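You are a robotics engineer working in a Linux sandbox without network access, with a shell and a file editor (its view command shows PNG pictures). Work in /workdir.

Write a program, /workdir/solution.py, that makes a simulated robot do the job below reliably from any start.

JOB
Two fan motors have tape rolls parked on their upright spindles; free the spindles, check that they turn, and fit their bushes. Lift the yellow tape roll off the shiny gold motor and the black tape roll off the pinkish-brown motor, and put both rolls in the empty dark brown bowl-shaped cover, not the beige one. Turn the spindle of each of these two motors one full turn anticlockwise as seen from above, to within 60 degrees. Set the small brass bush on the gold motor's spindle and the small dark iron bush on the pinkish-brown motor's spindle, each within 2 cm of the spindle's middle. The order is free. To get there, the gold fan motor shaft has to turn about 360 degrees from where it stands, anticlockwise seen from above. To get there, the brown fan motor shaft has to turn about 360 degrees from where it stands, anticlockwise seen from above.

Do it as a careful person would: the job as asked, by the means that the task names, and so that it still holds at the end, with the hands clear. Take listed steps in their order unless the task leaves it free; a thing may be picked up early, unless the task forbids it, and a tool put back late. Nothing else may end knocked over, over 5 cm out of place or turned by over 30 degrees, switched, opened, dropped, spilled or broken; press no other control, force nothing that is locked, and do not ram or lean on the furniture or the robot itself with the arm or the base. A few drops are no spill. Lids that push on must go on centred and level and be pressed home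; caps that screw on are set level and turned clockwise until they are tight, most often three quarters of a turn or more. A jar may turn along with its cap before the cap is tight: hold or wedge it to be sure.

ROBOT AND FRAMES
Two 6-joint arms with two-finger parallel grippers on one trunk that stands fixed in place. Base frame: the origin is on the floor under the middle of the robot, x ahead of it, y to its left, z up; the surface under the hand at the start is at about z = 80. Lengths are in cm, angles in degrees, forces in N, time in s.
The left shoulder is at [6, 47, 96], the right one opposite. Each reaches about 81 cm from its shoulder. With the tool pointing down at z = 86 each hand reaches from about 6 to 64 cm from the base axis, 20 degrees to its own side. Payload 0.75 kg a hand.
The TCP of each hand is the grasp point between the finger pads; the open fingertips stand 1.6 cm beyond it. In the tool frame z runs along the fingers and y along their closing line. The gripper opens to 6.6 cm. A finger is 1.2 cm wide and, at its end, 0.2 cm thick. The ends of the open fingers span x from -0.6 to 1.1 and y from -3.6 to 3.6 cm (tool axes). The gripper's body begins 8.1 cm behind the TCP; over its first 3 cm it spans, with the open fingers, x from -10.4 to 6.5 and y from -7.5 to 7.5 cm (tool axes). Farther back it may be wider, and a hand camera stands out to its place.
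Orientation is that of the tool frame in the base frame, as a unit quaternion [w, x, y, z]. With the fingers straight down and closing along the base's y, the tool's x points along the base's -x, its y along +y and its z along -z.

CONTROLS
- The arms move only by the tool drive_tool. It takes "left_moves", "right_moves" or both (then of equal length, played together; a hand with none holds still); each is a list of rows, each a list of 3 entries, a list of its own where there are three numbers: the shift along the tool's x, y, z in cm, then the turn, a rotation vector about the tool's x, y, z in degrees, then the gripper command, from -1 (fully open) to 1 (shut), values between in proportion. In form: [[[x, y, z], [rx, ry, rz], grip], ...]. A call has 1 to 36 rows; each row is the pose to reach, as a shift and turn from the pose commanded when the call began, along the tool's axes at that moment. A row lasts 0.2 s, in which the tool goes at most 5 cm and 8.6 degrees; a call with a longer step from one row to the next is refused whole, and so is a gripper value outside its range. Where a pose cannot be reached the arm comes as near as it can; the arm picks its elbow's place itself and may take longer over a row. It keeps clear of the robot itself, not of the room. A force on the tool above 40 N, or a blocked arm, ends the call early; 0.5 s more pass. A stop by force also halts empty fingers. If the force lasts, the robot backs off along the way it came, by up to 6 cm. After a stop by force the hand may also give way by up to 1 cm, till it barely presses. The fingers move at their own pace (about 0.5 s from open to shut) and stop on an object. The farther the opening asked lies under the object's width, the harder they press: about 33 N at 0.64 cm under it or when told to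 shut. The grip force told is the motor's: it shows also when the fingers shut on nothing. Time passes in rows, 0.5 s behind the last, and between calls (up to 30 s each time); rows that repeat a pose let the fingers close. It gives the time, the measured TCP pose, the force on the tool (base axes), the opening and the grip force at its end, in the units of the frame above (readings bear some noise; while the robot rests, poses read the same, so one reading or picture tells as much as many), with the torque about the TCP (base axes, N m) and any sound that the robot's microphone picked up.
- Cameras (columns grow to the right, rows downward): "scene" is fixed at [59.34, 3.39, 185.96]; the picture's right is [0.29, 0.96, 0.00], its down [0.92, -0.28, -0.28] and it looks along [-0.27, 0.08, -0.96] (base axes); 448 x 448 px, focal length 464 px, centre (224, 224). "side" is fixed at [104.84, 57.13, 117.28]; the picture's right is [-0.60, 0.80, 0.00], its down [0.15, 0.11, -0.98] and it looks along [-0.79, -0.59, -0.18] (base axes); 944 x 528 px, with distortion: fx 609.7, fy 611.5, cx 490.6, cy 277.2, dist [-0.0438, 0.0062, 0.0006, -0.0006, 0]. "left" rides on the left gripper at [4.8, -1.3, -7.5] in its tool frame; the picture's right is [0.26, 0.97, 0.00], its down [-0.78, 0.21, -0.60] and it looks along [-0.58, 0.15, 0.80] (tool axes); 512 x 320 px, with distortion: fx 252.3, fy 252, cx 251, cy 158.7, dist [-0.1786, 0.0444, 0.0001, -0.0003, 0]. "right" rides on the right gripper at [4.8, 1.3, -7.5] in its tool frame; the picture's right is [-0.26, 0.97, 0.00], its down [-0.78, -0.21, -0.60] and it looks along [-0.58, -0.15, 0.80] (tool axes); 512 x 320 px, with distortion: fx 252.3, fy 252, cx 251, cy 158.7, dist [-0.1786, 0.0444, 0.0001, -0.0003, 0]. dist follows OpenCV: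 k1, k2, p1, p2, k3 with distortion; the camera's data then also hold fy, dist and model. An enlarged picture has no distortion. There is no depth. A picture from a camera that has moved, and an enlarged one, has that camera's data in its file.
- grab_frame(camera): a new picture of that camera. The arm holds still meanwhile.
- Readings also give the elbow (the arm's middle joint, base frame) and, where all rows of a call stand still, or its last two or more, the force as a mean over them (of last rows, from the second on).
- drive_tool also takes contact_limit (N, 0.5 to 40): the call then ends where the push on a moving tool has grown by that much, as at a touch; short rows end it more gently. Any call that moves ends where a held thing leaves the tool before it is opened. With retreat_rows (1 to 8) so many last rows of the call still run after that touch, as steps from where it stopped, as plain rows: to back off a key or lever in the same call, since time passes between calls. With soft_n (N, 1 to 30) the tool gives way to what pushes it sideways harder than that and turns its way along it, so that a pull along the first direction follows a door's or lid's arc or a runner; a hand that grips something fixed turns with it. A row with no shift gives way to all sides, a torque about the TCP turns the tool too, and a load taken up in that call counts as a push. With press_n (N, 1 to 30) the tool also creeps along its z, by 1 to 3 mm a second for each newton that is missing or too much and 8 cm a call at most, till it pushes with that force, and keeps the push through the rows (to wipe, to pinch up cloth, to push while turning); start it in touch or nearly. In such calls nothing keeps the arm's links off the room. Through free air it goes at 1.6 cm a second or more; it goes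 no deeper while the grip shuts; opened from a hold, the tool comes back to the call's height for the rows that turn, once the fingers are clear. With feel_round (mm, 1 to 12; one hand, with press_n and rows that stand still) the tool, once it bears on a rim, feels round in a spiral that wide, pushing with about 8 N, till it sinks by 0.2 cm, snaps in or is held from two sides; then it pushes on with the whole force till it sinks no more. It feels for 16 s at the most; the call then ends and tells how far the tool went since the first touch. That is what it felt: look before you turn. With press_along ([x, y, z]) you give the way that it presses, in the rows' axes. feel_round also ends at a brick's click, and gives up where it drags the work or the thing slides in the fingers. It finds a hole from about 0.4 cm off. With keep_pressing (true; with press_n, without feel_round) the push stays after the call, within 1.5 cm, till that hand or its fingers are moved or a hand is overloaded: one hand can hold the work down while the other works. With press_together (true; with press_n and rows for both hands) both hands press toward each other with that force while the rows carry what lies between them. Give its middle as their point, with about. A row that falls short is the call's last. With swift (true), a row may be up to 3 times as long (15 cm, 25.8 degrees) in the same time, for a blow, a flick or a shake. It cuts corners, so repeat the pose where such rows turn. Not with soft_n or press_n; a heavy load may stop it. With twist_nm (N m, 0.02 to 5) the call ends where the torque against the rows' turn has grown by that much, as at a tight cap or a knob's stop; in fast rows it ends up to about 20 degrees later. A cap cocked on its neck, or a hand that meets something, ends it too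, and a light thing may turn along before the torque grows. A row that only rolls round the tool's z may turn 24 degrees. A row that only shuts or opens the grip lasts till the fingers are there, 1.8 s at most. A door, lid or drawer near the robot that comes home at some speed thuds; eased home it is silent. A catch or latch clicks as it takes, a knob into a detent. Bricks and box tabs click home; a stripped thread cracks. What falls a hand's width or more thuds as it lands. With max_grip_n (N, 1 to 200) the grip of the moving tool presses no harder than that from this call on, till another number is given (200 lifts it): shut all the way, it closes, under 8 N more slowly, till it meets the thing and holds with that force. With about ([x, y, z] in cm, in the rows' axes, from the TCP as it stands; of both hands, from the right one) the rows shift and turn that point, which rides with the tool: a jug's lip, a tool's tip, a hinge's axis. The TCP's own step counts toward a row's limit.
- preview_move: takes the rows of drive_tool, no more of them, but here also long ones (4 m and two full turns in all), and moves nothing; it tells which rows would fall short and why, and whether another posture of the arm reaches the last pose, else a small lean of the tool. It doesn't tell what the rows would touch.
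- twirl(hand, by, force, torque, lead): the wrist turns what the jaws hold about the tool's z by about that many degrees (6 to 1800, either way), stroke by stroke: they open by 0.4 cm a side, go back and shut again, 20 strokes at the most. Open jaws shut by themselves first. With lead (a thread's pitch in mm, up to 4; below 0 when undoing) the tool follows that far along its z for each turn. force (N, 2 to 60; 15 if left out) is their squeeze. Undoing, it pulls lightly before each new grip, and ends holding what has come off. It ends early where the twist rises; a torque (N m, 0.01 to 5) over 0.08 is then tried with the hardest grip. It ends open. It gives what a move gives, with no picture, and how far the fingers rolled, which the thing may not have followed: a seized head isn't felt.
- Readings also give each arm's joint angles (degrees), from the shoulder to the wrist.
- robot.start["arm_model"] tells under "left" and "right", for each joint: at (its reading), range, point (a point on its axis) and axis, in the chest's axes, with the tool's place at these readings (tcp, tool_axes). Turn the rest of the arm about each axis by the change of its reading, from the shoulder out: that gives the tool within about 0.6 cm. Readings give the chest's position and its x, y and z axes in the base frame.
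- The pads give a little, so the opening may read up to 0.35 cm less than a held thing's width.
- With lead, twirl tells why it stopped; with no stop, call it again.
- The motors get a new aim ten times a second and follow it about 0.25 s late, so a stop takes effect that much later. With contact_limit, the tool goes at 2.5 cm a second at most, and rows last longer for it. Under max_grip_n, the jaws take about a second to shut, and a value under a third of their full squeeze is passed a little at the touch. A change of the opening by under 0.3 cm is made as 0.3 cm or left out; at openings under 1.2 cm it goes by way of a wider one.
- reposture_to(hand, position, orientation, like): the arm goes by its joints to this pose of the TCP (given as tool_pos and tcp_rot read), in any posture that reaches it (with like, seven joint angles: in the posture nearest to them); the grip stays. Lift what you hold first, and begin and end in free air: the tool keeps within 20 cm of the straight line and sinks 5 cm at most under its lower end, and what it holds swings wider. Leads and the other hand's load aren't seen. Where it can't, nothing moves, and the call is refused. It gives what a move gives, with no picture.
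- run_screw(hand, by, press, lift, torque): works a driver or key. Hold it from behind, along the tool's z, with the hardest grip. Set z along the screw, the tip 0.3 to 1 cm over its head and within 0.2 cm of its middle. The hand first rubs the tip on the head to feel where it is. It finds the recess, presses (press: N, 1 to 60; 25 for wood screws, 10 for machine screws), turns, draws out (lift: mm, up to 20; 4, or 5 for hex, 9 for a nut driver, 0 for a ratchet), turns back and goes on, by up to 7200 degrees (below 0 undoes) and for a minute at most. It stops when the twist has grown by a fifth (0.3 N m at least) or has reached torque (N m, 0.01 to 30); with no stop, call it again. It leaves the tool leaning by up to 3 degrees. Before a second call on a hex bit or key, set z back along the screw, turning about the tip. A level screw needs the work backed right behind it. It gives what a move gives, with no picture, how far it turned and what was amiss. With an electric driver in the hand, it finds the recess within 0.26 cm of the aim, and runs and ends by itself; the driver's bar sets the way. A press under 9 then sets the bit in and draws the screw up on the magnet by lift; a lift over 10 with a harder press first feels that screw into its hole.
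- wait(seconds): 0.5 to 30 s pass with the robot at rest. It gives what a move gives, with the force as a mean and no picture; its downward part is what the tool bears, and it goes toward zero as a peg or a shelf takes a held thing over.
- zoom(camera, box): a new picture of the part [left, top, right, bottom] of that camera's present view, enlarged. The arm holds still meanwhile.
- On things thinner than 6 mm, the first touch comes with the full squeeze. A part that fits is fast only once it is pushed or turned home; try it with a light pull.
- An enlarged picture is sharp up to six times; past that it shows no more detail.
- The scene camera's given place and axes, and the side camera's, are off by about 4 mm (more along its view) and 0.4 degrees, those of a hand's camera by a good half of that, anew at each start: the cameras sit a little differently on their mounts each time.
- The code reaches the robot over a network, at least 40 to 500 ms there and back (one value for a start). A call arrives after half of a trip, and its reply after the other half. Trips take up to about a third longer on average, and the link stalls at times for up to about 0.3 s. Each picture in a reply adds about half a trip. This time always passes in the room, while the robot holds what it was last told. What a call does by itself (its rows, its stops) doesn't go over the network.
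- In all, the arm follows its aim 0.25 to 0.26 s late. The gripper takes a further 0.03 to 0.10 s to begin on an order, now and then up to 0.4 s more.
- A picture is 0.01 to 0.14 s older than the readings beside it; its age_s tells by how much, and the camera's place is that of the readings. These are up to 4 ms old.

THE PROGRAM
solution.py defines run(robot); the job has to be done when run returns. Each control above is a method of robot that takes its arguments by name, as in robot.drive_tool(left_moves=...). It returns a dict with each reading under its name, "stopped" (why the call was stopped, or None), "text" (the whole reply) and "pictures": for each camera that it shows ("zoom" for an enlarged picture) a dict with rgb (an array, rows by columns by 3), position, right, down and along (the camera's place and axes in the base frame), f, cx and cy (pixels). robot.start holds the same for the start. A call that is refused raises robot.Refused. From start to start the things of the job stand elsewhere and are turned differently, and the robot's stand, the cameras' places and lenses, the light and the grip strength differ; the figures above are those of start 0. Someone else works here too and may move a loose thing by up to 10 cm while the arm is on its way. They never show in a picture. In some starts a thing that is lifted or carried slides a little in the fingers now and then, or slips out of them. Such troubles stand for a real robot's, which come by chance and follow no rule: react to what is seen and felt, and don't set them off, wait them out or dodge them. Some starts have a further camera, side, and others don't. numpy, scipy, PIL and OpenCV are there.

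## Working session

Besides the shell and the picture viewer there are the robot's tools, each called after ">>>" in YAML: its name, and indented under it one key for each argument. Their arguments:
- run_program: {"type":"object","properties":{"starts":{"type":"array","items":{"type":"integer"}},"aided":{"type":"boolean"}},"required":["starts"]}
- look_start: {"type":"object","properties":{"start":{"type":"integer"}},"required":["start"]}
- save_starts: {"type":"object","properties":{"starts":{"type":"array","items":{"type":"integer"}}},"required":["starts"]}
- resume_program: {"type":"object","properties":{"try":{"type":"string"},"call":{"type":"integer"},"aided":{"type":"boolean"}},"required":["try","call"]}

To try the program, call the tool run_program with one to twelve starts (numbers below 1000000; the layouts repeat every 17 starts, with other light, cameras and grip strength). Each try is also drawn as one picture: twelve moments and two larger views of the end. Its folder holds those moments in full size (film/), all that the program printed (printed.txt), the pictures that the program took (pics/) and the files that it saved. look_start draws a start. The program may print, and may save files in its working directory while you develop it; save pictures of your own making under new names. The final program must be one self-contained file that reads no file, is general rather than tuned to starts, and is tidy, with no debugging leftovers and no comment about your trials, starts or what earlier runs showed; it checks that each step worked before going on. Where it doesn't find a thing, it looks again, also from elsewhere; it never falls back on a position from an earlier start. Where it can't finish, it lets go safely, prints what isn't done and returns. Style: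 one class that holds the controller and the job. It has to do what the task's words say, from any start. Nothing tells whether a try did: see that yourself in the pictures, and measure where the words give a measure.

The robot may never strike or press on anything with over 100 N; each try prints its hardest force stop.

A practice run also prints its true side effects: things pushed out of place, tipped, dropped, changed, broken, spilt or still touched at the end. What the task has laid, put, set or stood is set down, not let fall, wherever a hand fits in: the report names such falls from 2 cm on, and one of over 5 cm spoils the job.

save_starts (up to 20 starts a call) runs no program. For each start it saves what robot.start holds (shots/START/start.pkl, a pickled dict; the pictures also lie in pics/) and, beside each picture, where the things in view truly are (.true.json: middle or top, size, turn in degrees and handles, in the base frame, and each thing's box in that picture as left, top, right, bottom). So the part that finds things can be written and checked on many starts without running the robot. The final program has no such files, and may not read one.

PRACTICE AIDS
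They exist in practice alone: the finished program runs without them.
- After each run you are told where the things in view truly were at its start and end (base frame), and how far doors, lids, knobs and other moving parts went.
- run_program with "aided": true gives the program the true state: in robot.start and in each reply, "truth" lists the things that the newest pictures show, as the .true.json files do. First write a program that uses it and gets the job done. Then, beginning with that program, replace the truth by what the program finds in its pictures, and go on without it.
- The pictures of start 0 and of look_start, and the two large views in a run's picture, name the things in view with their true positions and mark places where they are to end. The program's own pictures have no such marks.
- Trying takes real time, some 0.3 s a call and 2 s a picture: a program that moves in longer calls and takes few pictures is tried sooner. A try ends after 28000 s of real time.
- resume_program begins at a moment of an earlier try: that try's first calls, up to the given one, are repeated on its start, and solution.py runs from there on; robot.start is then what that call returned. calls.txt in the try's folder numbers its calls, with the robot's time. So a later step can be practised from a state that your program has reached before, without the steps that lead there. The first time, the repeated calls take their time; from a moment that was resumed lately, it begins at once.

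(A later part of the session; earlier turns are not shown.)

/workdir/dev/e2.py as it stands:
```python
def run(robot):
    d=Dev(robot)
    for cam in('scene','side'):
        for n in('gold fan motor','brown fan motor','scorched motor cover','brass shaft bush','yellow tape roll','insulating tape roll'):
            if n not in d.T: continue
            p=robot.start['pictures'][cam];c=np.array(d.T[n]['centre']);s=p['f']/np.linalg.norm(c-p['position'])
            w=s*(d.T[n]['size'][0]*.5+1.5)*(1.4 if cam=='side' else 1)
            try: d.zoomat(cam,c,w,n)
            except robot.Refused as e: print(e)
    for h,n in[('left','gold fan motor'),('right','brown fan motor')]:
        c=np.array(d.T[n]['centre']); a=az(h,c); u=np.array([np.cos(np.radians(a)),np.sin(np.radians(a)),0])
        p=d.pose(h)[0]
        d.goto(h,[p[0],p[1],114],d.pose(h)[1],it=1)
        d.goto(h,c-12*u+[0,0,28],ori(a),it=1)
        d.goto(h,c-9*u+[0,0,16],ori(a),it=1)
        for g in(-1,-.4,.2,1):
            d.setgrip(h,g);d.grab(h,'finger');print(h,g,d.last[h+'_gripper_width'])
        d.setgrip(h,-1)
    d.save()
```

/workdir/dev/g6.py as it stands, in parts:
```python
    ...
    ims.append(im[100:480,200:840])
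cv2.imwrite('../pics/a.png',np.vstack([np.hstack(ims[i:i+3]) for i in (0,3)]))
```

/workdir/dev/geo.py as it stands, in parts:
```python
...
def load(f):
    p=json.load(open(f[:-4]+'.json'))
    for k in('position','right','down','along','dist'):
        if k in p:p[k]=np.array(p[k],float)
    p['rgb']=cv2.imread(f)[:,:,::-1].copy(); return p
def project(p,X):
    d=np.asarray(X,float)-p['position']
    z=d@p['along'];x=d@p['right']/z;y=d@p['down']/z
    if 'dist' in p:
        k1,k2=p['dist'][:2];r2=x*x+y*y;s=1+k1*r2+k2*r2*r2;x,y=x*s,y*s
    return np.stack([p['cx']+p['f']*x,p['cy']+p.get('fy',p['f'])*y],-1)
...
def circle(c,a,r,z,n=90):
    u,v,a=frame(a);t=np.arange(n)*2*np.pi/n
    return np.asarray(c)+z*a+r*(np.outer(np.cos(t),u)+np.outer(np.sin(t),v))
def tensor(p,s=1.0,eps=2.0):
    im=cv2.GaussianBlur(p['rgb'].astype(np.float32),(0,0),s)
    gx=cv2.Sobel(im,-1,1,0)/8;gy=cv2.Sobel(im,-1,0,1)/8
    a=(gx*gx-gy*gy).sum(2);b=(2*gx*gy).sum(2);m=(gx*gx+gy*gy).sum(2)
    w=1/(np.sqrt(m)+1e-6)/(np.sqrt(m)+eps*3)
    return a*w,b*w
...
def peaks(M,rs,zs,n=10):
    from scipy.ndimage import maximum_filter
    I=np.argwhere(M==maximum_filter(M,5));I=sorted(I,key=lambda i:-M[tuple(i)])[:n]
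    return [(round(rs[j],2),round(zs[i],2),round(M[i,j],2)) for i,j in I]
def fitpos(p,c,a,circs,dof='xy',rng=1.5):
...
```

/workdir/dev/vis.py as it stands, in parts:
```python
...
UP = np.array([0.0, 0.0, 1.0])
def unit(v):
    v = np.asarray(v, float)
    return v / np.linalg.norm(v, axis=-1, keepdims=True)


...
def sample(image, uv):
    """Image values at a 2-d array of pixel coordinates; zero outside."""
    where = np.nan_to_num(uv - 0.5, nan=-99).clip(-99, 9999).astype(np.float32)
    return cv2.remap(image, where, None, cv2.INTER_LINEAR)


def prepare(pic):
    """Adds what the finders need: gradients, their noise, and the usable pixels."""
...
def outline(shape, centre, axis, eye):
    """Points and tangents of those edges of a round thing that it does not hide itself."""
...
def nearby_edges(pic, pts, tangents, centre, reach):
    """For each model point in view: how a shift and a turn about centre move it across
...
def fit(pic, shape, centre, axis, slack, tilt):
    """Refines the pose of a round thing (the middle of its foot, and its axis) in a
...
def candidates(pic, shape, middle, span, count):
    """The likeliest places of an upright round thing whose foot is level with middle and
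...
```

View /workdir/pics/a.png

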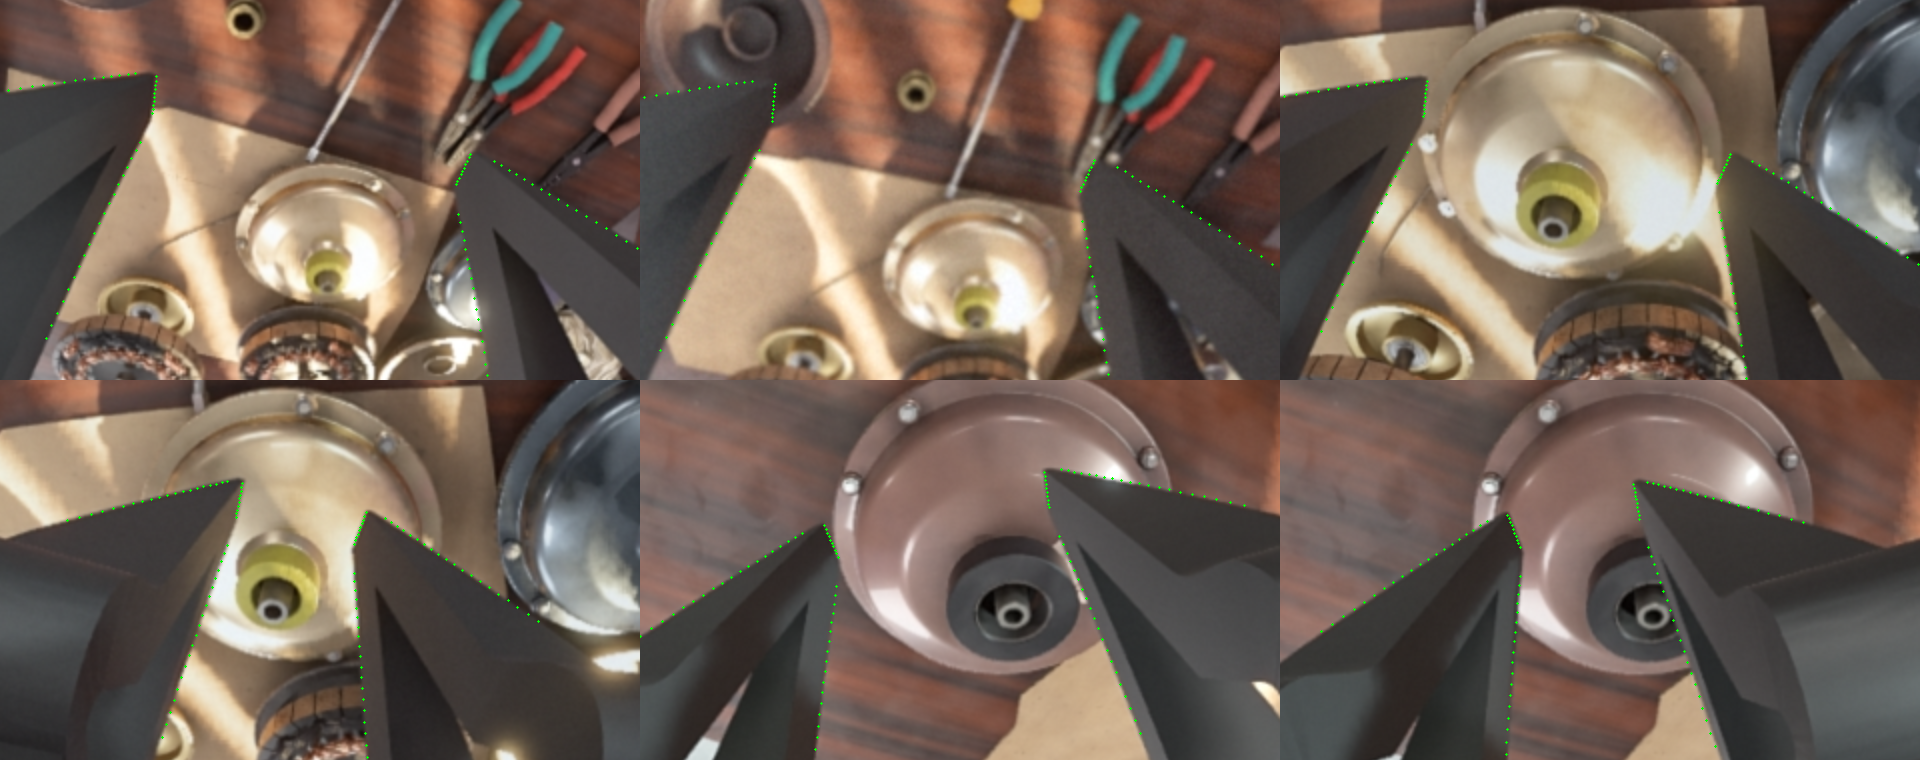

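View /workdir/pics/b.png

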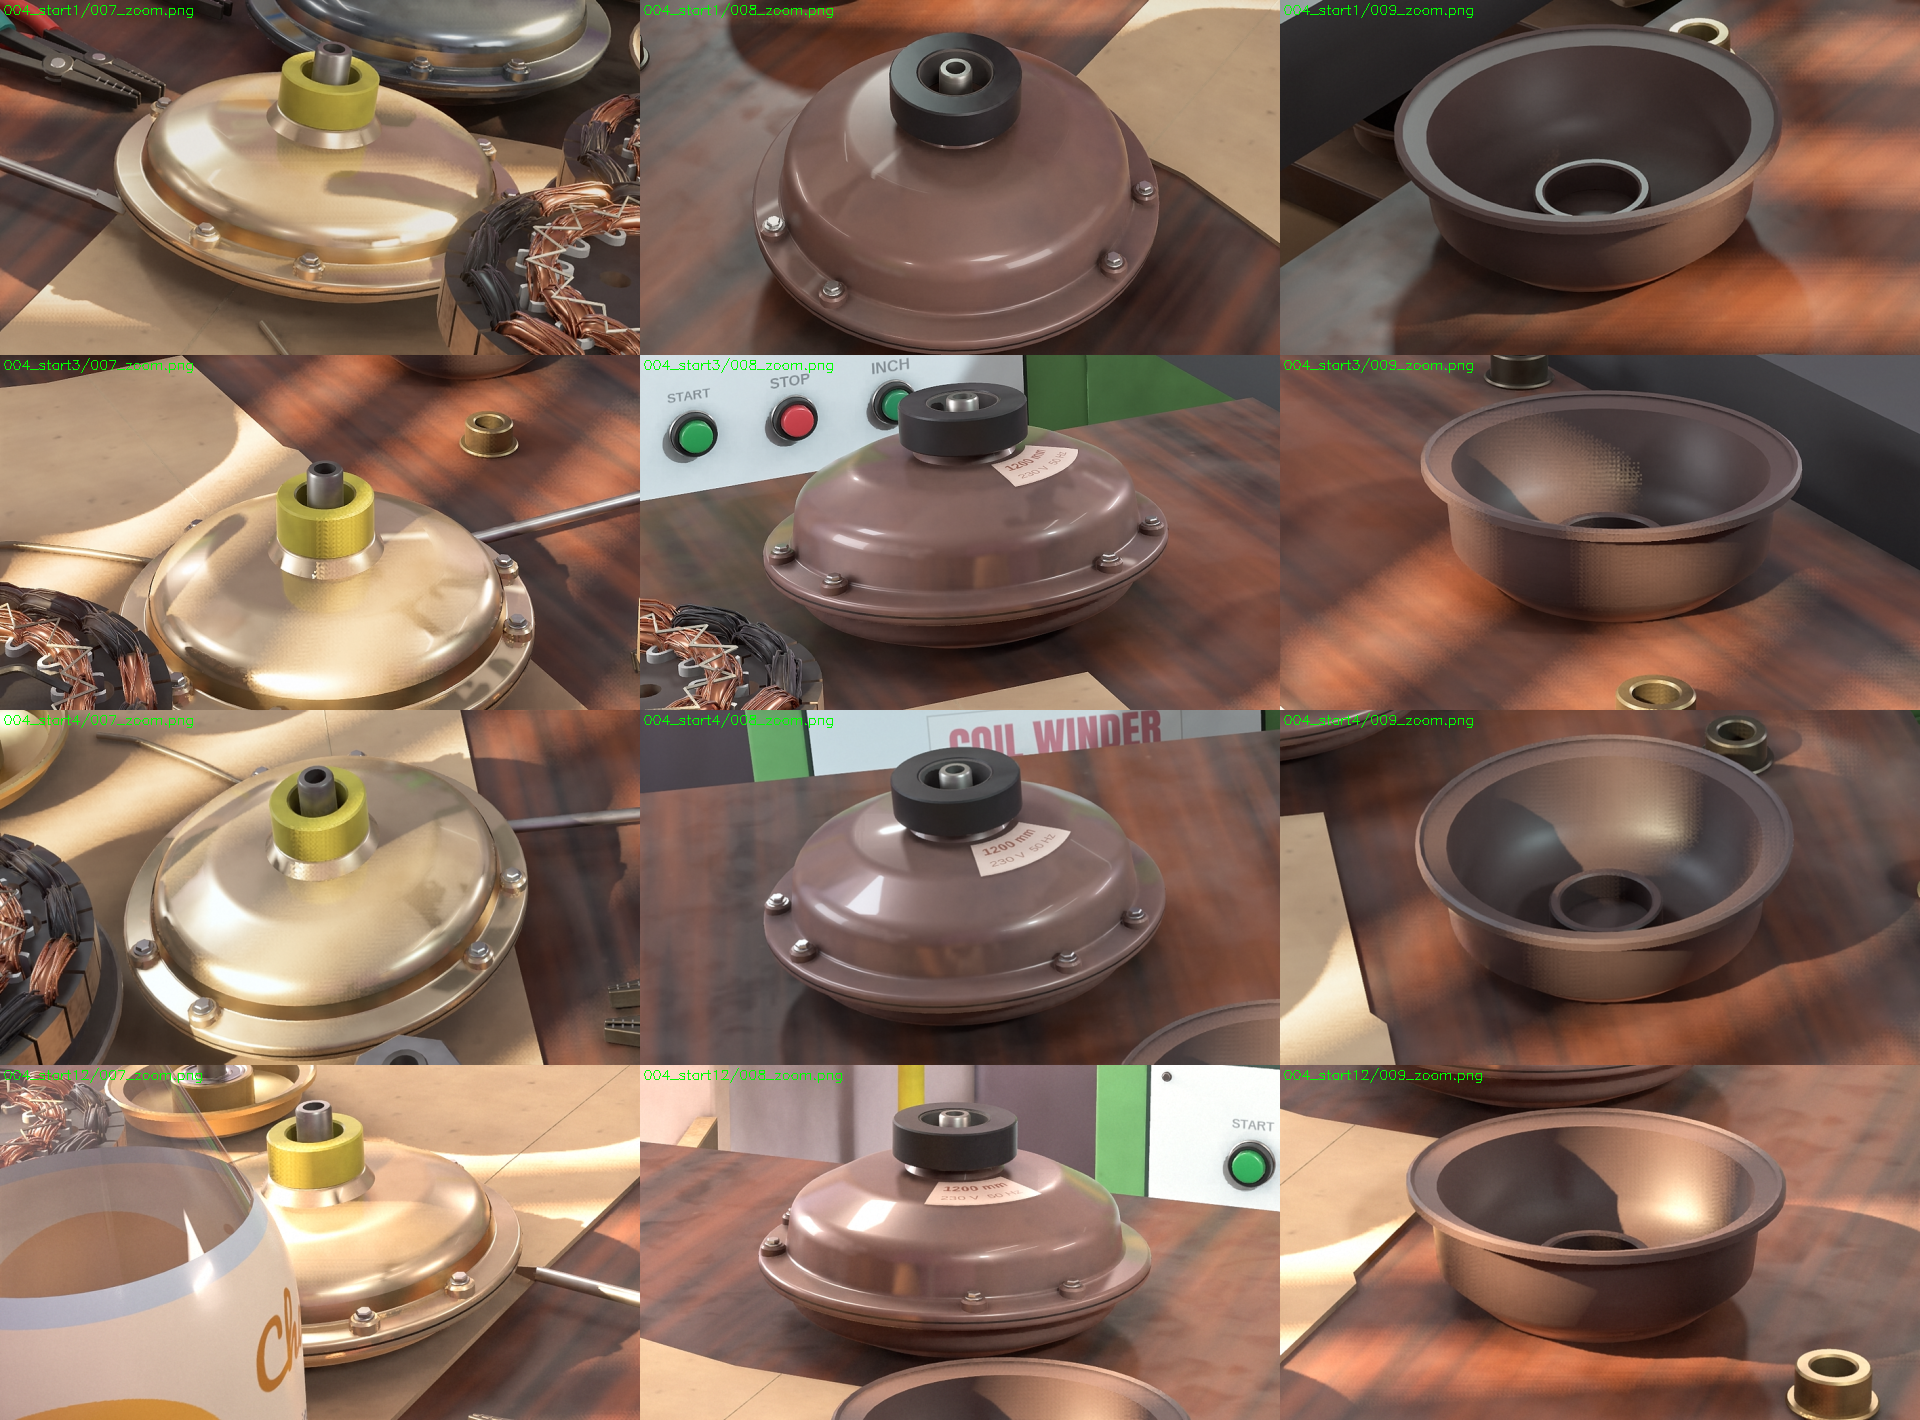

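```bash
cd /workdir/dev; cat > g7.py <<'E'
from geo import *
import glob
Z=np.array([0,0,1.])
L=[e for f in sorted(glob.glob('../runs/004_start*/log.pkl')) for e in pickle.load(open(f,'rb'))]
def fast(p,c,rs,zs,s=1.0):
    T=tensor(p,s,1.0);t=np.arange(120)*2*np.pi/120
    P=np.stack(np.broadcast_arrays(c[0]+rs[None,:,None]*np.cos(t),c[1]+rs[None,:,None]*np.sin(t),c[2]+zs[:,None,None]),-1)
    uv=project(p,P);tt=np.roll(uv,-1,2)-np.roll(uv,1,2);tt/=np.linalg.norm(tt,axis=-1,keepdims=True);nx,ny=tt[...,1],-tt[...,0]
    co=[uv[...,1]-.5,uv[...,0]-.5]
    return np.maximum(map_coordinates(T[0],co,order=1)*(nx*nx-ny*ny)+map_coordinates(T[1],co,order=1)*2*nx*ny,0).mean(-1)
Y=[(1.98,1.8),(1.2,1.8),(.44,2.98),(.68,2.98)]
K=[(2.83,1.8),(1.6,1.8),(.44,2.0),(.68,2.0)]
out=[]
for name,z0,za,circs,rs,zs in [('gold fan motor',86.4,86.4,Y,np.arange(.2,9,.03),np.arange(-4.5,3.5,.04)),('brown fan motor',88.4,88.4,K,np.arange(.2,9.9,.03),np.arange(-5.5,2.5,.04)),
   ('scorched motor cover',80,80,[(5.6,4.3),(6.65,4.5)],np.arange(.2,7.2,.03),np.arange(-1,7,.04))]:
    M=0
    for e in L:
        if e['tag'].startswith(name+':z'):
            c=np.array(e['T'][name]['centre']);c[2]=z0
            cc,_=fitpos(e['pic'],c,Z,circs,'xy',1.8);M=M+fast(e['pic'],cc,rs,zs)/8
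    print(name,[tuple(map(float,q)) for q in peaks(M,rs,zs,22)])
    im=cv2.applyColorMap(np.uint8(np.clip(M/M.max()*255,0,255))[::-1],cv2.COLORMAP_TURBO);im=cv2.resize(im,None,fx=2,fy=2.667)
    for r in range(1,10): cv2.putText(im,str(r),(int((r-.2)/.015),12),0,.4,(255,255,255))
    for z in range(-5,8): cv2.putText(im,str(z),(0,int((zs[-1]-z)/.015)),0,.4,(255,255,255))
    out.append(im[:530])
cv2.imwrite('../pics/a.png',np.hstack(out))
E
time python3 g7.py
```

```text
gold fan motor [(0.44, 2.98, 0.91), (1.28, 1.86, 0.8), (1.19, 1.82, 0.79), (2.0, 1.78, 0.74), (0.71, 2.98, 0.71), (8.57, -3.34, 0.59), (8.63, -3.54, 0.56), (7.31, -2.3, 0.55), (6.92, -1.74, 0.54), (2.0, 0.14, 0.54), (6.8, -1.62, 0.54), (0.77, 1.58, 0.54), (7.46, -3.06, 0.54), (1.22, 1.42, 0.53), (7.46, -2.94, 0.53), (2.42, -0.54, 0.52), (0.77, 2.46, 0.51), (0.44, 2.58, 0.49), (6.92, -2.42, 0.49), (0.77, 2.02, 0.48), (6.95, -2.7, 0.47), (1.22, 2.58, 0.45)]
brown fan motor [(0.44, 2.02, 0.89), (1.58, 1.74, 0.81), (0.68, 2.02, 0.81), (3.02, 1.74, 0.76), (9.5, -4.86, 0.66), (0.77, 1.66, 0.59), (0.74, 1.46, 0.58), (0.68, 2.46, 0.56), (1.61, 1.42, 0.53), (0.77, 1.1, 0.5), (0.47, 1.38, 0.48), (3.02, 0.1, 0.47), (7.64, -2.22, 0.45), (8.24, -4.42, 0.44), (0.47, 1.14, 0.43), (0.8, 0.66, 0.43), (7.88, -2.54, 0.42), (8.0, -2.82, 0.42), (7.64, -2.9, 0.41), (5.33, -0.94, 0.41), (1.55, 0.54, 0.41), (0.38, 0.82, 0.39)]
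scorched motor cover [(6.74, 4.56, 0.5), (1.88, 1.56, 0.48), (1.94, 1.84, 0.47), (2.06, 1.44, 0.46), (6.8, 4.88, 0.43), (6.56, 4.68, 0.42), (2.06, 2.6, 0.41), (2.06, 2.88, 0.4), (2.06, 3.0, 0.4), (1.76, 2.84, 0.4), (5.78, 5.48, 0.39), (6.8, 5.12, 0.38), (1.76, 2.48, 0.38), (5.78, 5.32, 0.38), (1.55, 1.72, 0.37), (5.6, 4.28, 0.36), (5.75, 5.16, 0.36), (7.13, 4.44, 0.36), (6.89, 5.36, 0.36), (2.48, 1.2, 0.36), (6.92, 5.72, 0.36), (5.69, 4.88, 0.36)]
real	0m46.365s
user	0m36.296s
sys	0m9.098s
```

View /workdir/pics/a.png

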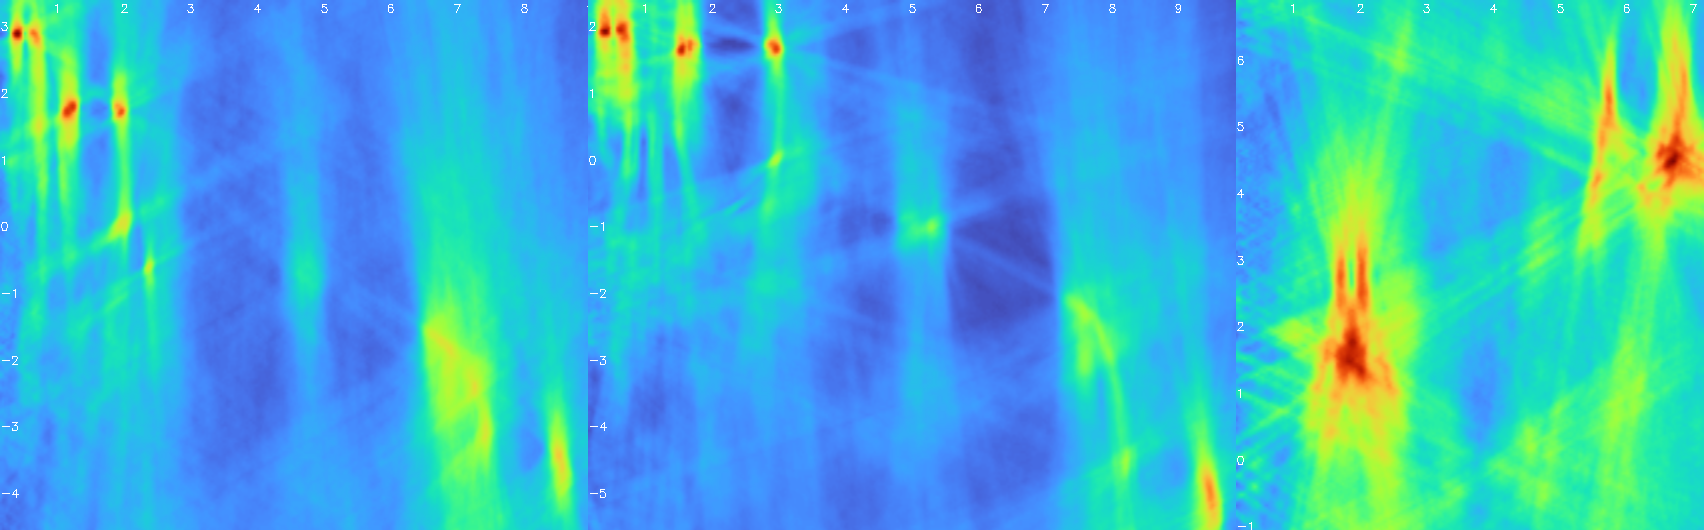

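```bash
cd /workdir/dev; cat > shapes.py <<'E'
SHAPES = {
 'yellow': dict(height=1.8, rings=[(2.0,1.73),(1.93,1.8),(1.27,1.8),(1.2,1.73),(2.0,0.07)], walls=[(2.0,0.15,1.65)], solid=[(1.2,2.0,0.07,1.73),(1.27,1.93,0,1.8)], marks=[(2.0,1.8),(1.2,1.8)]),
 'black': dict(height=1.8, rings=[(3.0,1.73),(2.93,1.8),(1.72,1.8),(1.58,1.74),(3.0,0.07)], walls=[(3.0,0.15,1.65)], solid=[(1.6,3.0,0.07,1.73),(1.72,2.93,0,1.8)], marks=[(3.0,1.8),(1.62,1.8)]),
 'bush': dict(height=1.4, rings=[(0.8,1.33),(0.87,1.4),(1.23,1.4),(1.3,1.33),(1.6,0.12),(1.54,0.18),(1.3,0.18),(0.8,0.06)], walls=[(1.3,0.3,1.25)], solid=[(0.8,1.3,0,1.33),(0.87,1.23,0,1.4),(0.8,1.6,0,0.12)], marks=[(0.82,1.4),(1.28,1.4),(1.6,0.1)]),
 'bowl': dict(height=4.5, rings=[(5.8,4.3),(7.0,4.4),(6.8,4.5),(2.1,1.6),(1.8,1.6)], walls=[], solid=[(5.85,6.2,1.5,4.25),(5.85,6.95,4.0,4.25),(1.8,2.1,0,1.55)], marks=[(5.8,4.3),(7.0,4.4),(2.1,1.6),(1.8,1.6)]),
 'gold': dict(height=3.0, rings=[(0.44,3.0),(0.68,3.0),(0.75,2.93),(2.42,-0.54),(8.6,-3.4),(7.46,-3.0)], walls=[(0.75,1.9,2.8)], solid=[(0,0.75,0,2.93),(0,2,-1,0),(0,5,-3,-.9),(0,6.7,-3,-1.6),(0,7.2,-3.4,-2.3),(0,8.5,-3.8,-3.4),(1.2,2,0,1.8)], marks=[(8.6,-3.4),(7.4,-3.0),(0.44,3.0)]),
 'brown': dict(height=2.0, rings=[(0.44,2.0),(0.68,2.0),(0.75,1.93),(9.5,-4.86),(8.24,-4.42)], walls=[], solid=[(0,0.75,0,1.93),(0,2,-1,0),(0,5.3,-4,-1.1),(0,7.4,-4,-2.1),(0,8.0,-4.8,-3.0),(0,9.4,-5.3,-4.86),(1.6,3,0,1.8)], marks=[(9.5,-4.86),(8.24,-4.42),(0.44,2.0)]),
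}
E
cat > calib.py <<'E'
from vis import *
import copy
def calib(shape,views,iters=6,verbose=True,fixz=0,psd=.15):
    """views: list of (pic, centre, axis, slack, tilt)"""
    shape=copy.deepcopy(shape);R0=np.array(shape['rings'],float);R=R0.copy();n=len(R)*2
    poses=[]
    for p,c,a,sl,ti in views:
        f=fit(p,shape,np.array(c,float),np.array(a,float),sl,ti);poses.append([f['centre'],f['axis'],f['match']])
    for it in range(iters):
        H=np.eye(n)/psd**2;g=-(R-R0).ravel()/psd**2;H[2*fixz+1,2*fixz+1]+=1e8;parts=[];sup=np.zeros((len(R),2))
        ww=max(1.0,3-it*.6)
        for (p,c0,a0,sl,ti),(c,a,m) in zip(views,poses):
            pts,tan=outline(shape,c,a,p['position']);seen=outline.ids
            ids=np.concatenate([[i]*int(36+8*r) for i,(r,z) in enumerate(shape['rings'])]);ids=np.r_[ids,[-1]*(len(seen)-len(ids))][seen].astype(int)
            J,o,w=nearby_edges(p,pts,tan,c,8);k=nearby_edges.keep;ids=ids[k];pts=pts[k]
            like=w*np.exp(-.5*(o/ww)**2);tot=like.sum(1);tr=tot/(tot+.15)*.3;aim=(like*o).sum(1)/(tot+1e-9)
            rad=unit(pts-c-np.outer((pts-c)@a,a));A=np.zeros((len(J),n))
            for i in range(len(R)):
                s=ids==i;A[s,2*i]=(J[s,:3]*rad[s]).sum(1);A[s,2*i+1]=J[s,:3]@a;sup[i]+=[like[s].max(1).sum() if s.any() else 0,s.sum()]
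            P=np.diag(1/np.r_[[max(sl,.6)]*3,[np.radians(ti)]*3]**2);mu=np.r_[c0-c,np.cross(a,a0)]
            Hpp=J.T*tr@J+P;Hpa=J.T*tr@A;gp=J.T@(tr*aim)+P@mu;Hi=np.linalg.inv(Hpp)
            H+=A.T*tr@A-Hpa.T@Hi@Hpa;g+=A.T@(tr*aim)-Hpa.T@Hi@gp;parts.append((Hi,Hpa,gp,like.max(1).mean()))
        x=np.linalg.solve(H,g);R+=x.reshape(-1,2);shape['rings']=[tuple(r) for r in R]
        for q,(Hi,Hpa,gp,m) in zip(poses,parts):
            d=Hi@(gp-Hpa@x);q[0]=q[0]+d[:3];q[1]=Rotation.from_rotvec(d[3:]).apply(q[1]);q[2]=m
    sd=np.sqrt(np.diag(np.linalg.inv(H))).reshape(-1,2)
    if verbose:
        for r,s,u in zip(R,sd,sup): print('   r %.3f z %.3f  +-%.3f %.3f  support %.2f n %d'%(*r,*s,u[0]/max(u[1],1),u[1]))
        print('   match',np.round([q[2] for q in poses],2))
    return shape,poses
def draw(p,shape,c,a,W=480,im=None,crop=True):
    S=3;im=cv2.resize(p['rgb'][:,:,::-1],None,fx=S,fy=S,interpolation=cv2.INTER_CUBIC)
    uv=project(p,outline(shape,c,a,p['position'])[0])*S;uv=uv[np.isfinite(uv).all(1)]
    lo,hi=uv.min(0),uv.max(0);m=(lo+hi)/2;h=(hi-lo).max()*.62
    M=np.array([[W/2/h,0,W/2-m[0]*W/2/h],[0,W/2/h,W/2-m[1]*W/2/h]]);im=cv2.warpAffine(im,M,(W,W),flags=cv2.INTER_AREA)
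    for u in uv@M[:,:2].T+M[:,2]: cv2.circle(im,(int(u[0]),int(u[1])),1,(0,255,0),-1)
    return im
def sheet(ims,f,cols=4):
    ims=list(ims)
    while len(ims)%cols: ims.append(np.zeros_like(ims[0]))
    cv2.imwrite(f,np.vstack([np.hstack(ims[i:i+cols]) for i in range(0,len(ims),cols)]))
E
cat > g8.py <<'E'
from calib import *
from shapes import *
import glob,pickle
L=[e for f in sorted(glob.glob('../runs/00[34]_start*/log.pkl')) for e in pickle.load(open(f,'rb'))]
ims=[]
for key,names,dz in [('yellow',['yellow tape roll'],-.9),('black',['insulating tape roll'],-.9),('bush',['brass shaft bush','iron shaft bush'],-.7),('bowl',['scorched motor cover'],-2.2),('gold',['gold fan motor'],3.1),('brown',['brown fan motor'],4.2)]:
    V=[]
    for e in L:
        t,cam=e['tag'].split(':')
        if t=='bowl': t='scorched motor cover'
        if t=='finger' and e['st'][cam+'_gripper_width']>6: t={'left':'gold fan motor','right':'brown fan motor'}[cam]
        if t in names and not(t[:5]=='brass' and 'left' in cam) and (cam[0]=='z' or key in('bowl','gold','brown')):
            c=np.array(e['T'][t]['centre'])+[0,0,dz];p=prepare(e['pic']);hand='left' in cam or 'right' in cam
            if cam=='zside': 
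                from geo import fitpos
                c2=fitpos(p,c,UP,SHAPES[key]['marks'])[0]
            else:
                cs=candidates(p,SHAPES[key],c,2,1)
                if not cs: continue
                c2=cs[0][0]
            V.append((p,c2,UP,.3,3 if hand else .4))
    print(key,len(V));sh,poses=calib(SHAPES[key],V,fixz={'yellow':1,'black':1,'bush':1,'bowl':2}.get(key,0))
    o=np.argsort([q[2] for q in poses])
    for i in (o[0],o[len(o)//2]): ims.append(draw(V[i][0],sh,*poses[i][:2],W=400))
sheet(ims,'../pics/a.png')
E
time python3 g8.py
```

```text
yellow 9
   r 2.002 z 1.715  +-0.003 0.003  support 0.84 n 413
   r 1.921 z 1.800  +-0.003 0.000  support 0.65 n 459
   r 1.275 z 1.801  +-0.002 0.003  support 0.81 n 414
   r 1.192 z 1.718  +-0.002 0.004  support 0.78 n 367
   r 2.000 z 0.071  +-0.004 0.005  support 0.76 n 217
   match [0.65 0.82 0.73 0.74 0.76 0.83 0.76 0.84 0.74]
black 9
   r 3.000 z 1.713  +-0.003 0.004  support 0.90 n 435
   r 2.922 z 1.800  +-0.003 0.000  support 0.76 n 515
   r 1.698 z 1.766  +-0.003 0.004  support 0.90 n 392
   r 1.613 z 1.696  +-0.003 0.004  support 0.82 n 372
   r 2.994 z 0.055  +-0.005 0.006  support 0.72 n 222
   match [0.85 0.87 0.84 0.89 0.72 0.79 0.76 0.85 0.82]
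bush 9
   r 0.773 z 1.318  +-0.002 0.003  support 0.86 n 349
   r 0.856 z 1.400  +-0.002 0.000  support 0.86 n 378
   r 1.222 z 1.399  +-0.002 0.003  support 0.86 n 405
   r 1.302 z 1.311  +-0.002 0.004  support 0.71 n 361
   r 1.604 z 0.108  +-0.003 0.004  support 0.73 n 341
   r 1.522 z 0.198  +-0.003 0.004  support 0.74 n 304
   r 1.300 z 0.194  +-0.003 0.005  support 0.63 n 217
   r 0.778 z 0.062  +-0.009 0.036  support 0.83 n 99
   match [0.84 0.73 0.4  0.76 0.88 0.84 0.85 0.85 0.83]
bowl 11
   r 5.864 z 4.292  +-0.013 0.005  support 0.81 n 859
   r 7.023 z 4.330  +-0.015 0.005  support 0.60 n 957
   r 6.857 z 4.500  +-0.015 0.000  support 0.50 n 936
   r 2.093 z 1.564  +-0.006 0.009  support 0.76 n 534
   r 1.756 z 1.496  +-0.005 0.010  support 0.66 n 525
   match [0.58 0.57 0.54 0.78 0.63 0.71 0.61 0.63 0.64 0.78 0.65]
gold 12
   r 0.436 z 3.000  +-0.004 0.000  support 0.87 n 468
   r 0.705 z 2.988  +-0.005 0.009  support 0.56 n 492
   r 0.706 z 2.987  +-0.005 0.009  support 0.56 n 492
   r 2.398 z -0.504  +-0.007 0.013  support 0.70 n 478
   r 8.570 z -3.363  +-0.019 0.017  support 0.64 n 1106
   r 7.446 z -3.020  +-0.016 0.017  support 0.65 n 757
   match [0.79 0.62 0.6  0.74 0.57 0.57 0.75 0.68 0.56 0.74 0.73 0.58]
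brown 12
   r 0.425 z 2.000  +-0.005 0.000  support 0.83 n 468
   r 0.708 z 2.002  +-0.006 0.009  support 0.78 n 492
   r 0.709 z 2.001  +-0.006 0.009  support 0.78 n 492
   r 9.513 z -4.881  +-0.020 0.017  support 0.76 n 1132
   r 8.214 z -4.454  +-0.018 0.017  support 0.60 n 677
   match [0.82 0.68 0.77 0.77 0.64 0.74 0.76 0.58 0.8  0.81 0.67 0.81]
real	0m23.108s
user	0m21.895s
sys	0m0.722s
```

View /workdir/pics/a.png

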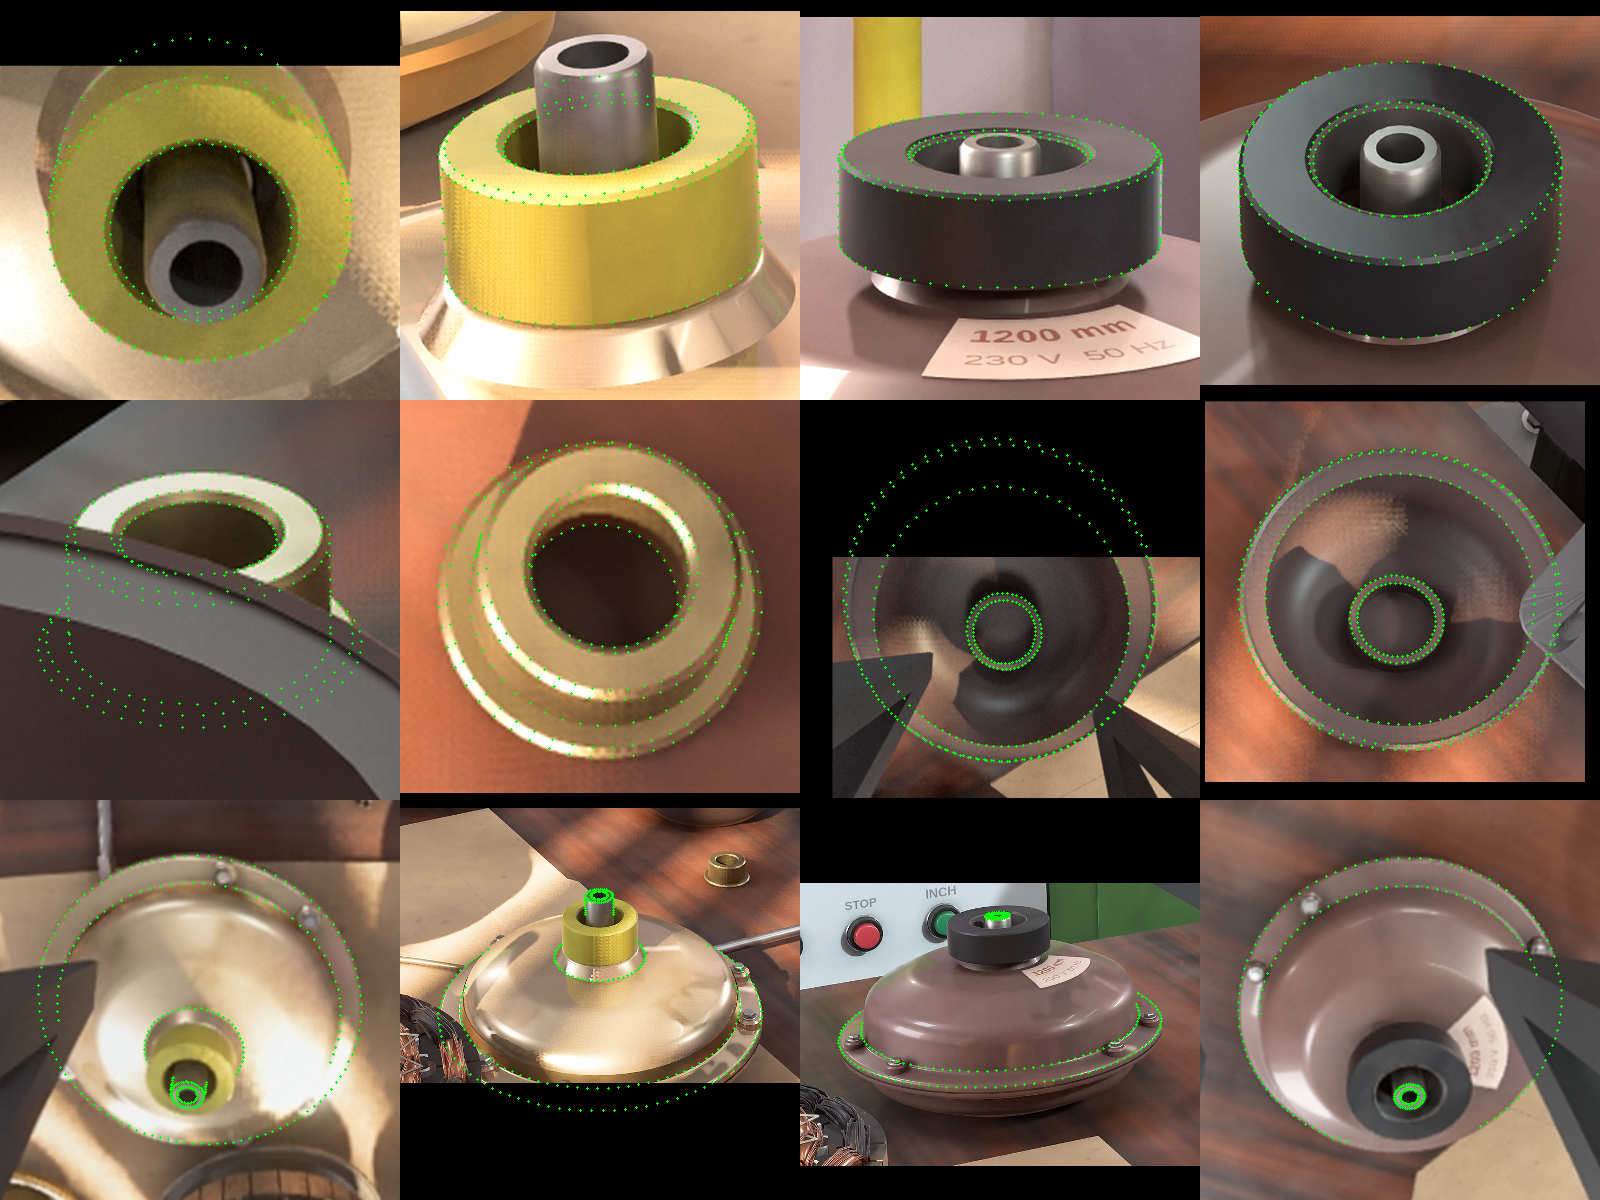

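```bash
cd /workdir/dev; cat > shapes.py <<'E'
SHAPES = {
 'yellow': dict(height=1.8, rings=[(2.0,1.72),(1.92,1.8),(1.28,1.8),(1.2,1.72),(2.0,0.07)], walls=[(2.0,0.15,1.65)], solid=[(1.2,2.0,0.07,1.72),(1.28,1.92,0,1.8)], marks=[(2.0,1.8),(1.2,1.8)]),
 'black': dict(height=1.8, rings=[(3.0,1.72),(2.92,1.8),(1.7,1.77),(1.61,1.7),(3.0,0.06)], walls=[(3.0,0.15,1.65)], solid=[(1.61,3.0,0.06,1.7),(1.72,2.92,0,1.78)], marks=[(3.0,1.8),(1.62,1.8)]),
 'bush': dict(height=1.4, rings=[(0.775,1.32),(0.857,1.4),(1.22,1.4),(1.3,1.32),(1.6,0.11),(1.52,0.2),(1.3,0.2),(0.78,0.07)], walls=[(1.3,0.3,1.25)], solid=[(0.78,1.3,0.07,1.32),(0.86,1.22,0,1.4),(0.86,1.6,0,0.11)], marks=[(0.8,1.4),(1.28,1.4),(1.6,0.1)]),
 'bowl': dict(height=4.5, rings=[(5.85,4.29),(7.0,4.33),(6.84,4.5),(2.09,1.55),(1.76,1.52)], walls=[], solid=[(5.87,6.2,1.5,4.25),(5.87,6.95,4.0,4.25),(1.78,2.08,0,1.5)], marks=[(5.85,4.3),(6.95,4.3),(2.09,1.55),(1.76,1.55)]),
 'gold': dict(height=3.0, rings=[(0.435,3.0),(0.71,2.98),(2.4,-0.5),(8.58,-3.37),(7.45,-3.02)], walls=[(0.75,1.9,2.8)], solid=[(0,0.75,0,2.92),(0,2,-1,0),(0,5,-3,-.9),(0,6.7,-3,-1.6),(0,7.2,-3.4,-2.3),(0,8.5,-3.8,-3.4),(1.2,2,0,1.8)], marks=[(8.6,-3.4),(7.4,-3.0),(0.44,3.0)]),
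 'brown': dict(height=2.0, rings=[(0.435,2.0),(0.71,1.98),(9.5,-4.88),(8.21,-4.45)], walls=[], solid=[(0,0.75,0,1.92),(0,2,-1,0),(0,5.3,-4,-1.1),(0,7.4,-4,-2.1),(0,8.0,-4.8,-3.0),(0,9.4,-5.3,-4.9),(1.6,3,0,1.8)], marks=[(9.5,-4.86),(8.2,-4.45),(0.44,2.0)]),
}
E
cat > g9.py <<'E'
from calib import *
from shapes import *
import glob,pickle,json,time
S=SHAPES
S['gold']['marks']=[(8.6,-3.4),(7.3,-2.8)];S['brown']['marks']=[(9.5,-4.86),(8.1,-4.0)]
def colour(p,c,r,z):
    t=np.linspace(0,6.28,40);P=c+np.stack([r*np.cos(t),r*np.sin(t),z+0*t],1)
    return np.median(sample(p['colour'],project(p,P)[None])[0],0).astype(int)
for key,names,z,cr in [('gold',['gold fan motor'],86.4,(4.5,-.9)),('brown',['brown fan motor'],88.4,(4.5,-.9)),('bowl',['scorched motor cover'],80,(4,.6)),('bush',['brass shaft bush','iron shaft bush'],80,(1.05,1.4))]:
    print(key)
    for s in range(17):
        d=pickle.load(open(f'../shots/{s}/start.pkl','rb'));p=prepare(d['pictures']['scene'])
        T={t['name']:t for f in glob.glob(f'../shots/{s}/pics/*.true.json') for t in json.load(open(f))['things']}
        T.setdefault('scorched motor cover',{'centre':T['cover']['top']})
        t0=time.time();C=candidates(p,S[key],np.array([42,10,z]),42,3 if key!='bush' else 12);o=''
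        for i,(c,sc) in enumerate(C):
            e=[np.linalg.norm(c[:2]-T[n]['centre'][:2]) for n in names]
            if min(e)<2: o+=' *%d %.2f e%.1f %s'%(i,sc,min(e),colour(p,c,*cr))
            elif i<2: o+=' | %.2f (%d,%d) %s'%(sc,c[0],c[1],colour(p,c,*cr))
        print(s,o)
    print(time.time()-t0)
E
time python3 g9.py
```

```text
gold
0  *0 0.42 e0.6 [240 206 166] | 0.36 (70,15) [165 118  99]
1  *0 0.42 e0.1 [222 201 167] | 0.34 (53,-11) [135 110 106]
2  *0 0.42 e0.6 [225 202 166] | 0.35 (49,-11) [136 107 102]
3  | 0.40 (71,14) [123  98  88] | 0.35 (50,-10) [162 123 114] *2 0.33 e0.4 [247 214 170]
4  | 0.39 (49,-10) [133 105 100] *1 0.35 e0.4 [217 192 153]
5  | 0.43 (52,51) [81 85 93] *1 0.43 e0.4 [170 149 122]
6  *0 0.41 e1.1 [223 193 152] | 0.37 (72,14) [138 112  99]
7  *0 0.45 e0.4 [215 190 152] | 0.38 (49,-11) [134 102  96]
8  *0 0.46 e0.4 [186 164 129] | 0.40 (52,51) [74 76 81]
9  | 0.45 (76,14) [147 115  98] *1 0.42 e1.3 [237 212 169]
10  | 0.43 (59,28) [223 202 160] | 0.43 (76,11) [125  98  86]
11  *0 0.42 e0.6 [252 239 191] | 0.40 (71,15) [179 134 111]
12  *0 0.45 e0.7 [228 197 160] | 0.34 (49,-7) [138 104  94]
13  *0 0.44 e1.2 [240 217 178] | 0.42 (71,15) [142 105  91]
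14  | 0.48 (71,19) [143  95  73] *1 0.43 e0.7 [227 178 133]
15  | 0.45 (76,15) [133  88  71] *1 0.44 e0.1 [226 194 153]
16  *0 0.43 e1.4 [249 212 163] | 0.42 (76,14) [155 130 105]
0.010915756225585938
brown
0  *0 0.40 e0.3 [153 116 112] | 0.36 (53,28) [250 213 169]
1  *0 0.38 e0.8 [130 105 100] | 0.35 (58,28) [212 195 148]
2  *0 0.41 e0.3 [134 108 102] | 0.36 (53,28) [228 203 162]
3  *0 0.39 e1.3 [155 118 110] | 0.32 (72,15) [173 126 108]
4  *0 0.44 e1.3 [134 106 102] | 0.32 (54,29) [221 193 151]
5  *0 0.45 e0.3 [133 105  98] | 0.37 (52,50) [81 84 93]
6  *0 0.40 e1.3 [148 116 110] | 0.34 (54,28) [215 183 138]
7  *0 0.42 e1.1 [135 104  99] | 0.39 (54,29) [220 191 159]
8  *0 0.42 e1.1 [112  86  79] | 0.40 (54,28) [190 165 129]
9  *0 0.40 e1.2 [130 104  96] | 0.36 (59,28) [228 201 158]
10  *0 0.42 e1.2 [137 111 105] | 0.41 (59,27) [179 159 131]
11  *0 0.43 e0.7 [164 127 117] | 0.36 (53,29) [253 245 199]
12  | 0.39 (54,33) [229 196 158] *1 0.39 e1.1 [139 105  95]
13  *0 0.43 e0.3 [139 109 103] | 0.39 (53,28) [235 206 166]
14  | 0.40 (71,19) [149 106  90] | 0.39 (54,34) [227 180 135] *2 0.37 e1.4 [135  97  86]
15  *0 0.43 e0.8 [136 104  96] | 0.39 (58,28) [181 151 118]
16  *0 0.38 e0.8 [157 123 113] | 0.37 (57,28) [228 202 158]
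0.010748863220214844
bowl
0  *0 0.51 e0.4 [68 56 58] | 0.38 (52,31) [238 197 161]
1  *0 0.59 e0.7 [64 59 60] | 0.40 (58,31) [208 186 152]
2  *0 0.52 e0.2 [72 63 64] | 0.41 (52,31) [218 189 153]
3  *0 0.52 e0.9 [75 63 62] | 0.42 (53,30) [242 204 163]
4  *0 0.53 e0.4 [61 55 55] | 0.43 (53,31) [199 173 139]
5  *0 0.56 e0.4 [58 51 50] | 0.37 (55,33) [161 140 116]
6  *0 0.49 e0.1 [63 54 53] | 0.44 (54,30) [207 181 151]
7  *0 0.54 e0.5 [67 59 59] | 0.33 (53,32) [196 167 139]
8  *0 0.52 e0.5 [57 50 47] | 0.34 (54,32) [183 156 122]
9  *0 0.47 e0.9 [65 56 56] | 0.40 (58,30) [222 197 157]
10  *0 0.52 e1.1 [63 56 54] | 0.40 (59,28) [216 193 154]
11  *0 0.51 e0.1 [81 71 69] | 0.40 (53,31) [251 227 181]
12  *0 0.47 e0.5 [68 59 55] | 0.33 (53,37) [215 179 138]
13  *0 0.55 e0.4 [73 67 66] | 0.39 (53,31) [230 201 157]
14  *0 0.53 e0.2 [57 44 41] | 0.43 (53,35) [212 168 126]
15  *0 0.49 e0.8 [66 55 52] | 0.46 (59,31) [201 171 136]
16  | 0.48 (58,30) [231 201 160] *1 0.38 e0.8 [70 61 59]
0.10248088836669922
bush
0  *0 0.81 e0.5 [241 215 176] | 0.79 (46,-13) [26 19 17] *3 0.57 e0.3 [98 83 74]
1  *0 0.74 e0.6 [188 176 140] | 0.74 (52,-13) [21 19 18] *3 0.56 e0.7 [85 81 73]
2  | 0.75 (46,-14) [35 34 33] | 0.71 (52,31) [67 59 25] *2 0.71 e0.4 [157 138 106] *3 0.57 e0.4 [91 84 76]
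3  | 0.77 (53,31) [51 37  7] *1 0.65 e1.2 [204 169 120] *5 0.39 e0.9 [90 72 63]
4  *0 0.81 e0.6 [188 170 134] | 0.75 (53,32) [57 50 13] *3 0.54 e0.5 [107  98  85]
5  | 0.79 (49,-12) [28 25 23] *1 0.70 e0.5 [151 136 101] *3 0.54 e0.4 [81 74 65]
6  *0 0.79 e0.2 [155 137 107] | 0.71 (54,31) [98 88 41]
7  | 0.81 (47,-11) [31 26 25] *1 0.77 e0.5 [201 184 150] *3 0.45 e0.6 [97 87 78]
8  | 0.80 (49,-12) [11  8  6] | 0.66 (55,33) [60 51 21] *2 0.62 e0.5 [129 112  85]
9  | 0.73 (58,30) [103  92  44] | 0.67 (52,-15) [42 38 37] *2 0.65 e0.9 [200 177 135] *6 0.42 e0.9 [86 75 66]
10  | 0.74 (59,27) [88 78 35] | 0.57 (51,38) [174 141 108] *4 0.53 e1.4 [81 73 64] *5 0.50 e1.3 [169 149 117]
11  | 0.81 (47,-12) [38 31 27] *1 0.79 e0.2 [226 201 155] *3 0.45 e0.2 [105  93  81]
12  | 0.83 (47,-6) [32 28 24] *1 0.73 e0.4 [176 156 121] *3 0.63 e0.5 [107  97  85]
13  | 0.81 (47,-14) [29 27 24] | 0.72 (53,31) [76 65 26] *2 0.68 e0.3 [184 165 126] *6 0.45 e0.2 [94 86 73]
14  *0 0.81 e0.1 [188 160 120] | 0.79 (53,35) [27 14  2] *3 0.58 e0.1 [72 58 49]
15  | 0.79 (59,31) [46 32  7] | 0.75 (53,-13) [24 21 19] *2 0.74 e0.8 [155 135 103] *4 0.48 e1.0 [78 70 61]
16  *0 0.78 e0.8 [181 159 121] | 0.76 (58,31) [72 61 21] *4 0.54 e0.8 [91 81 72]
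0.10906505584716797
real	0m5.641s
user	0m5.208s
sys	0m0.434s
```

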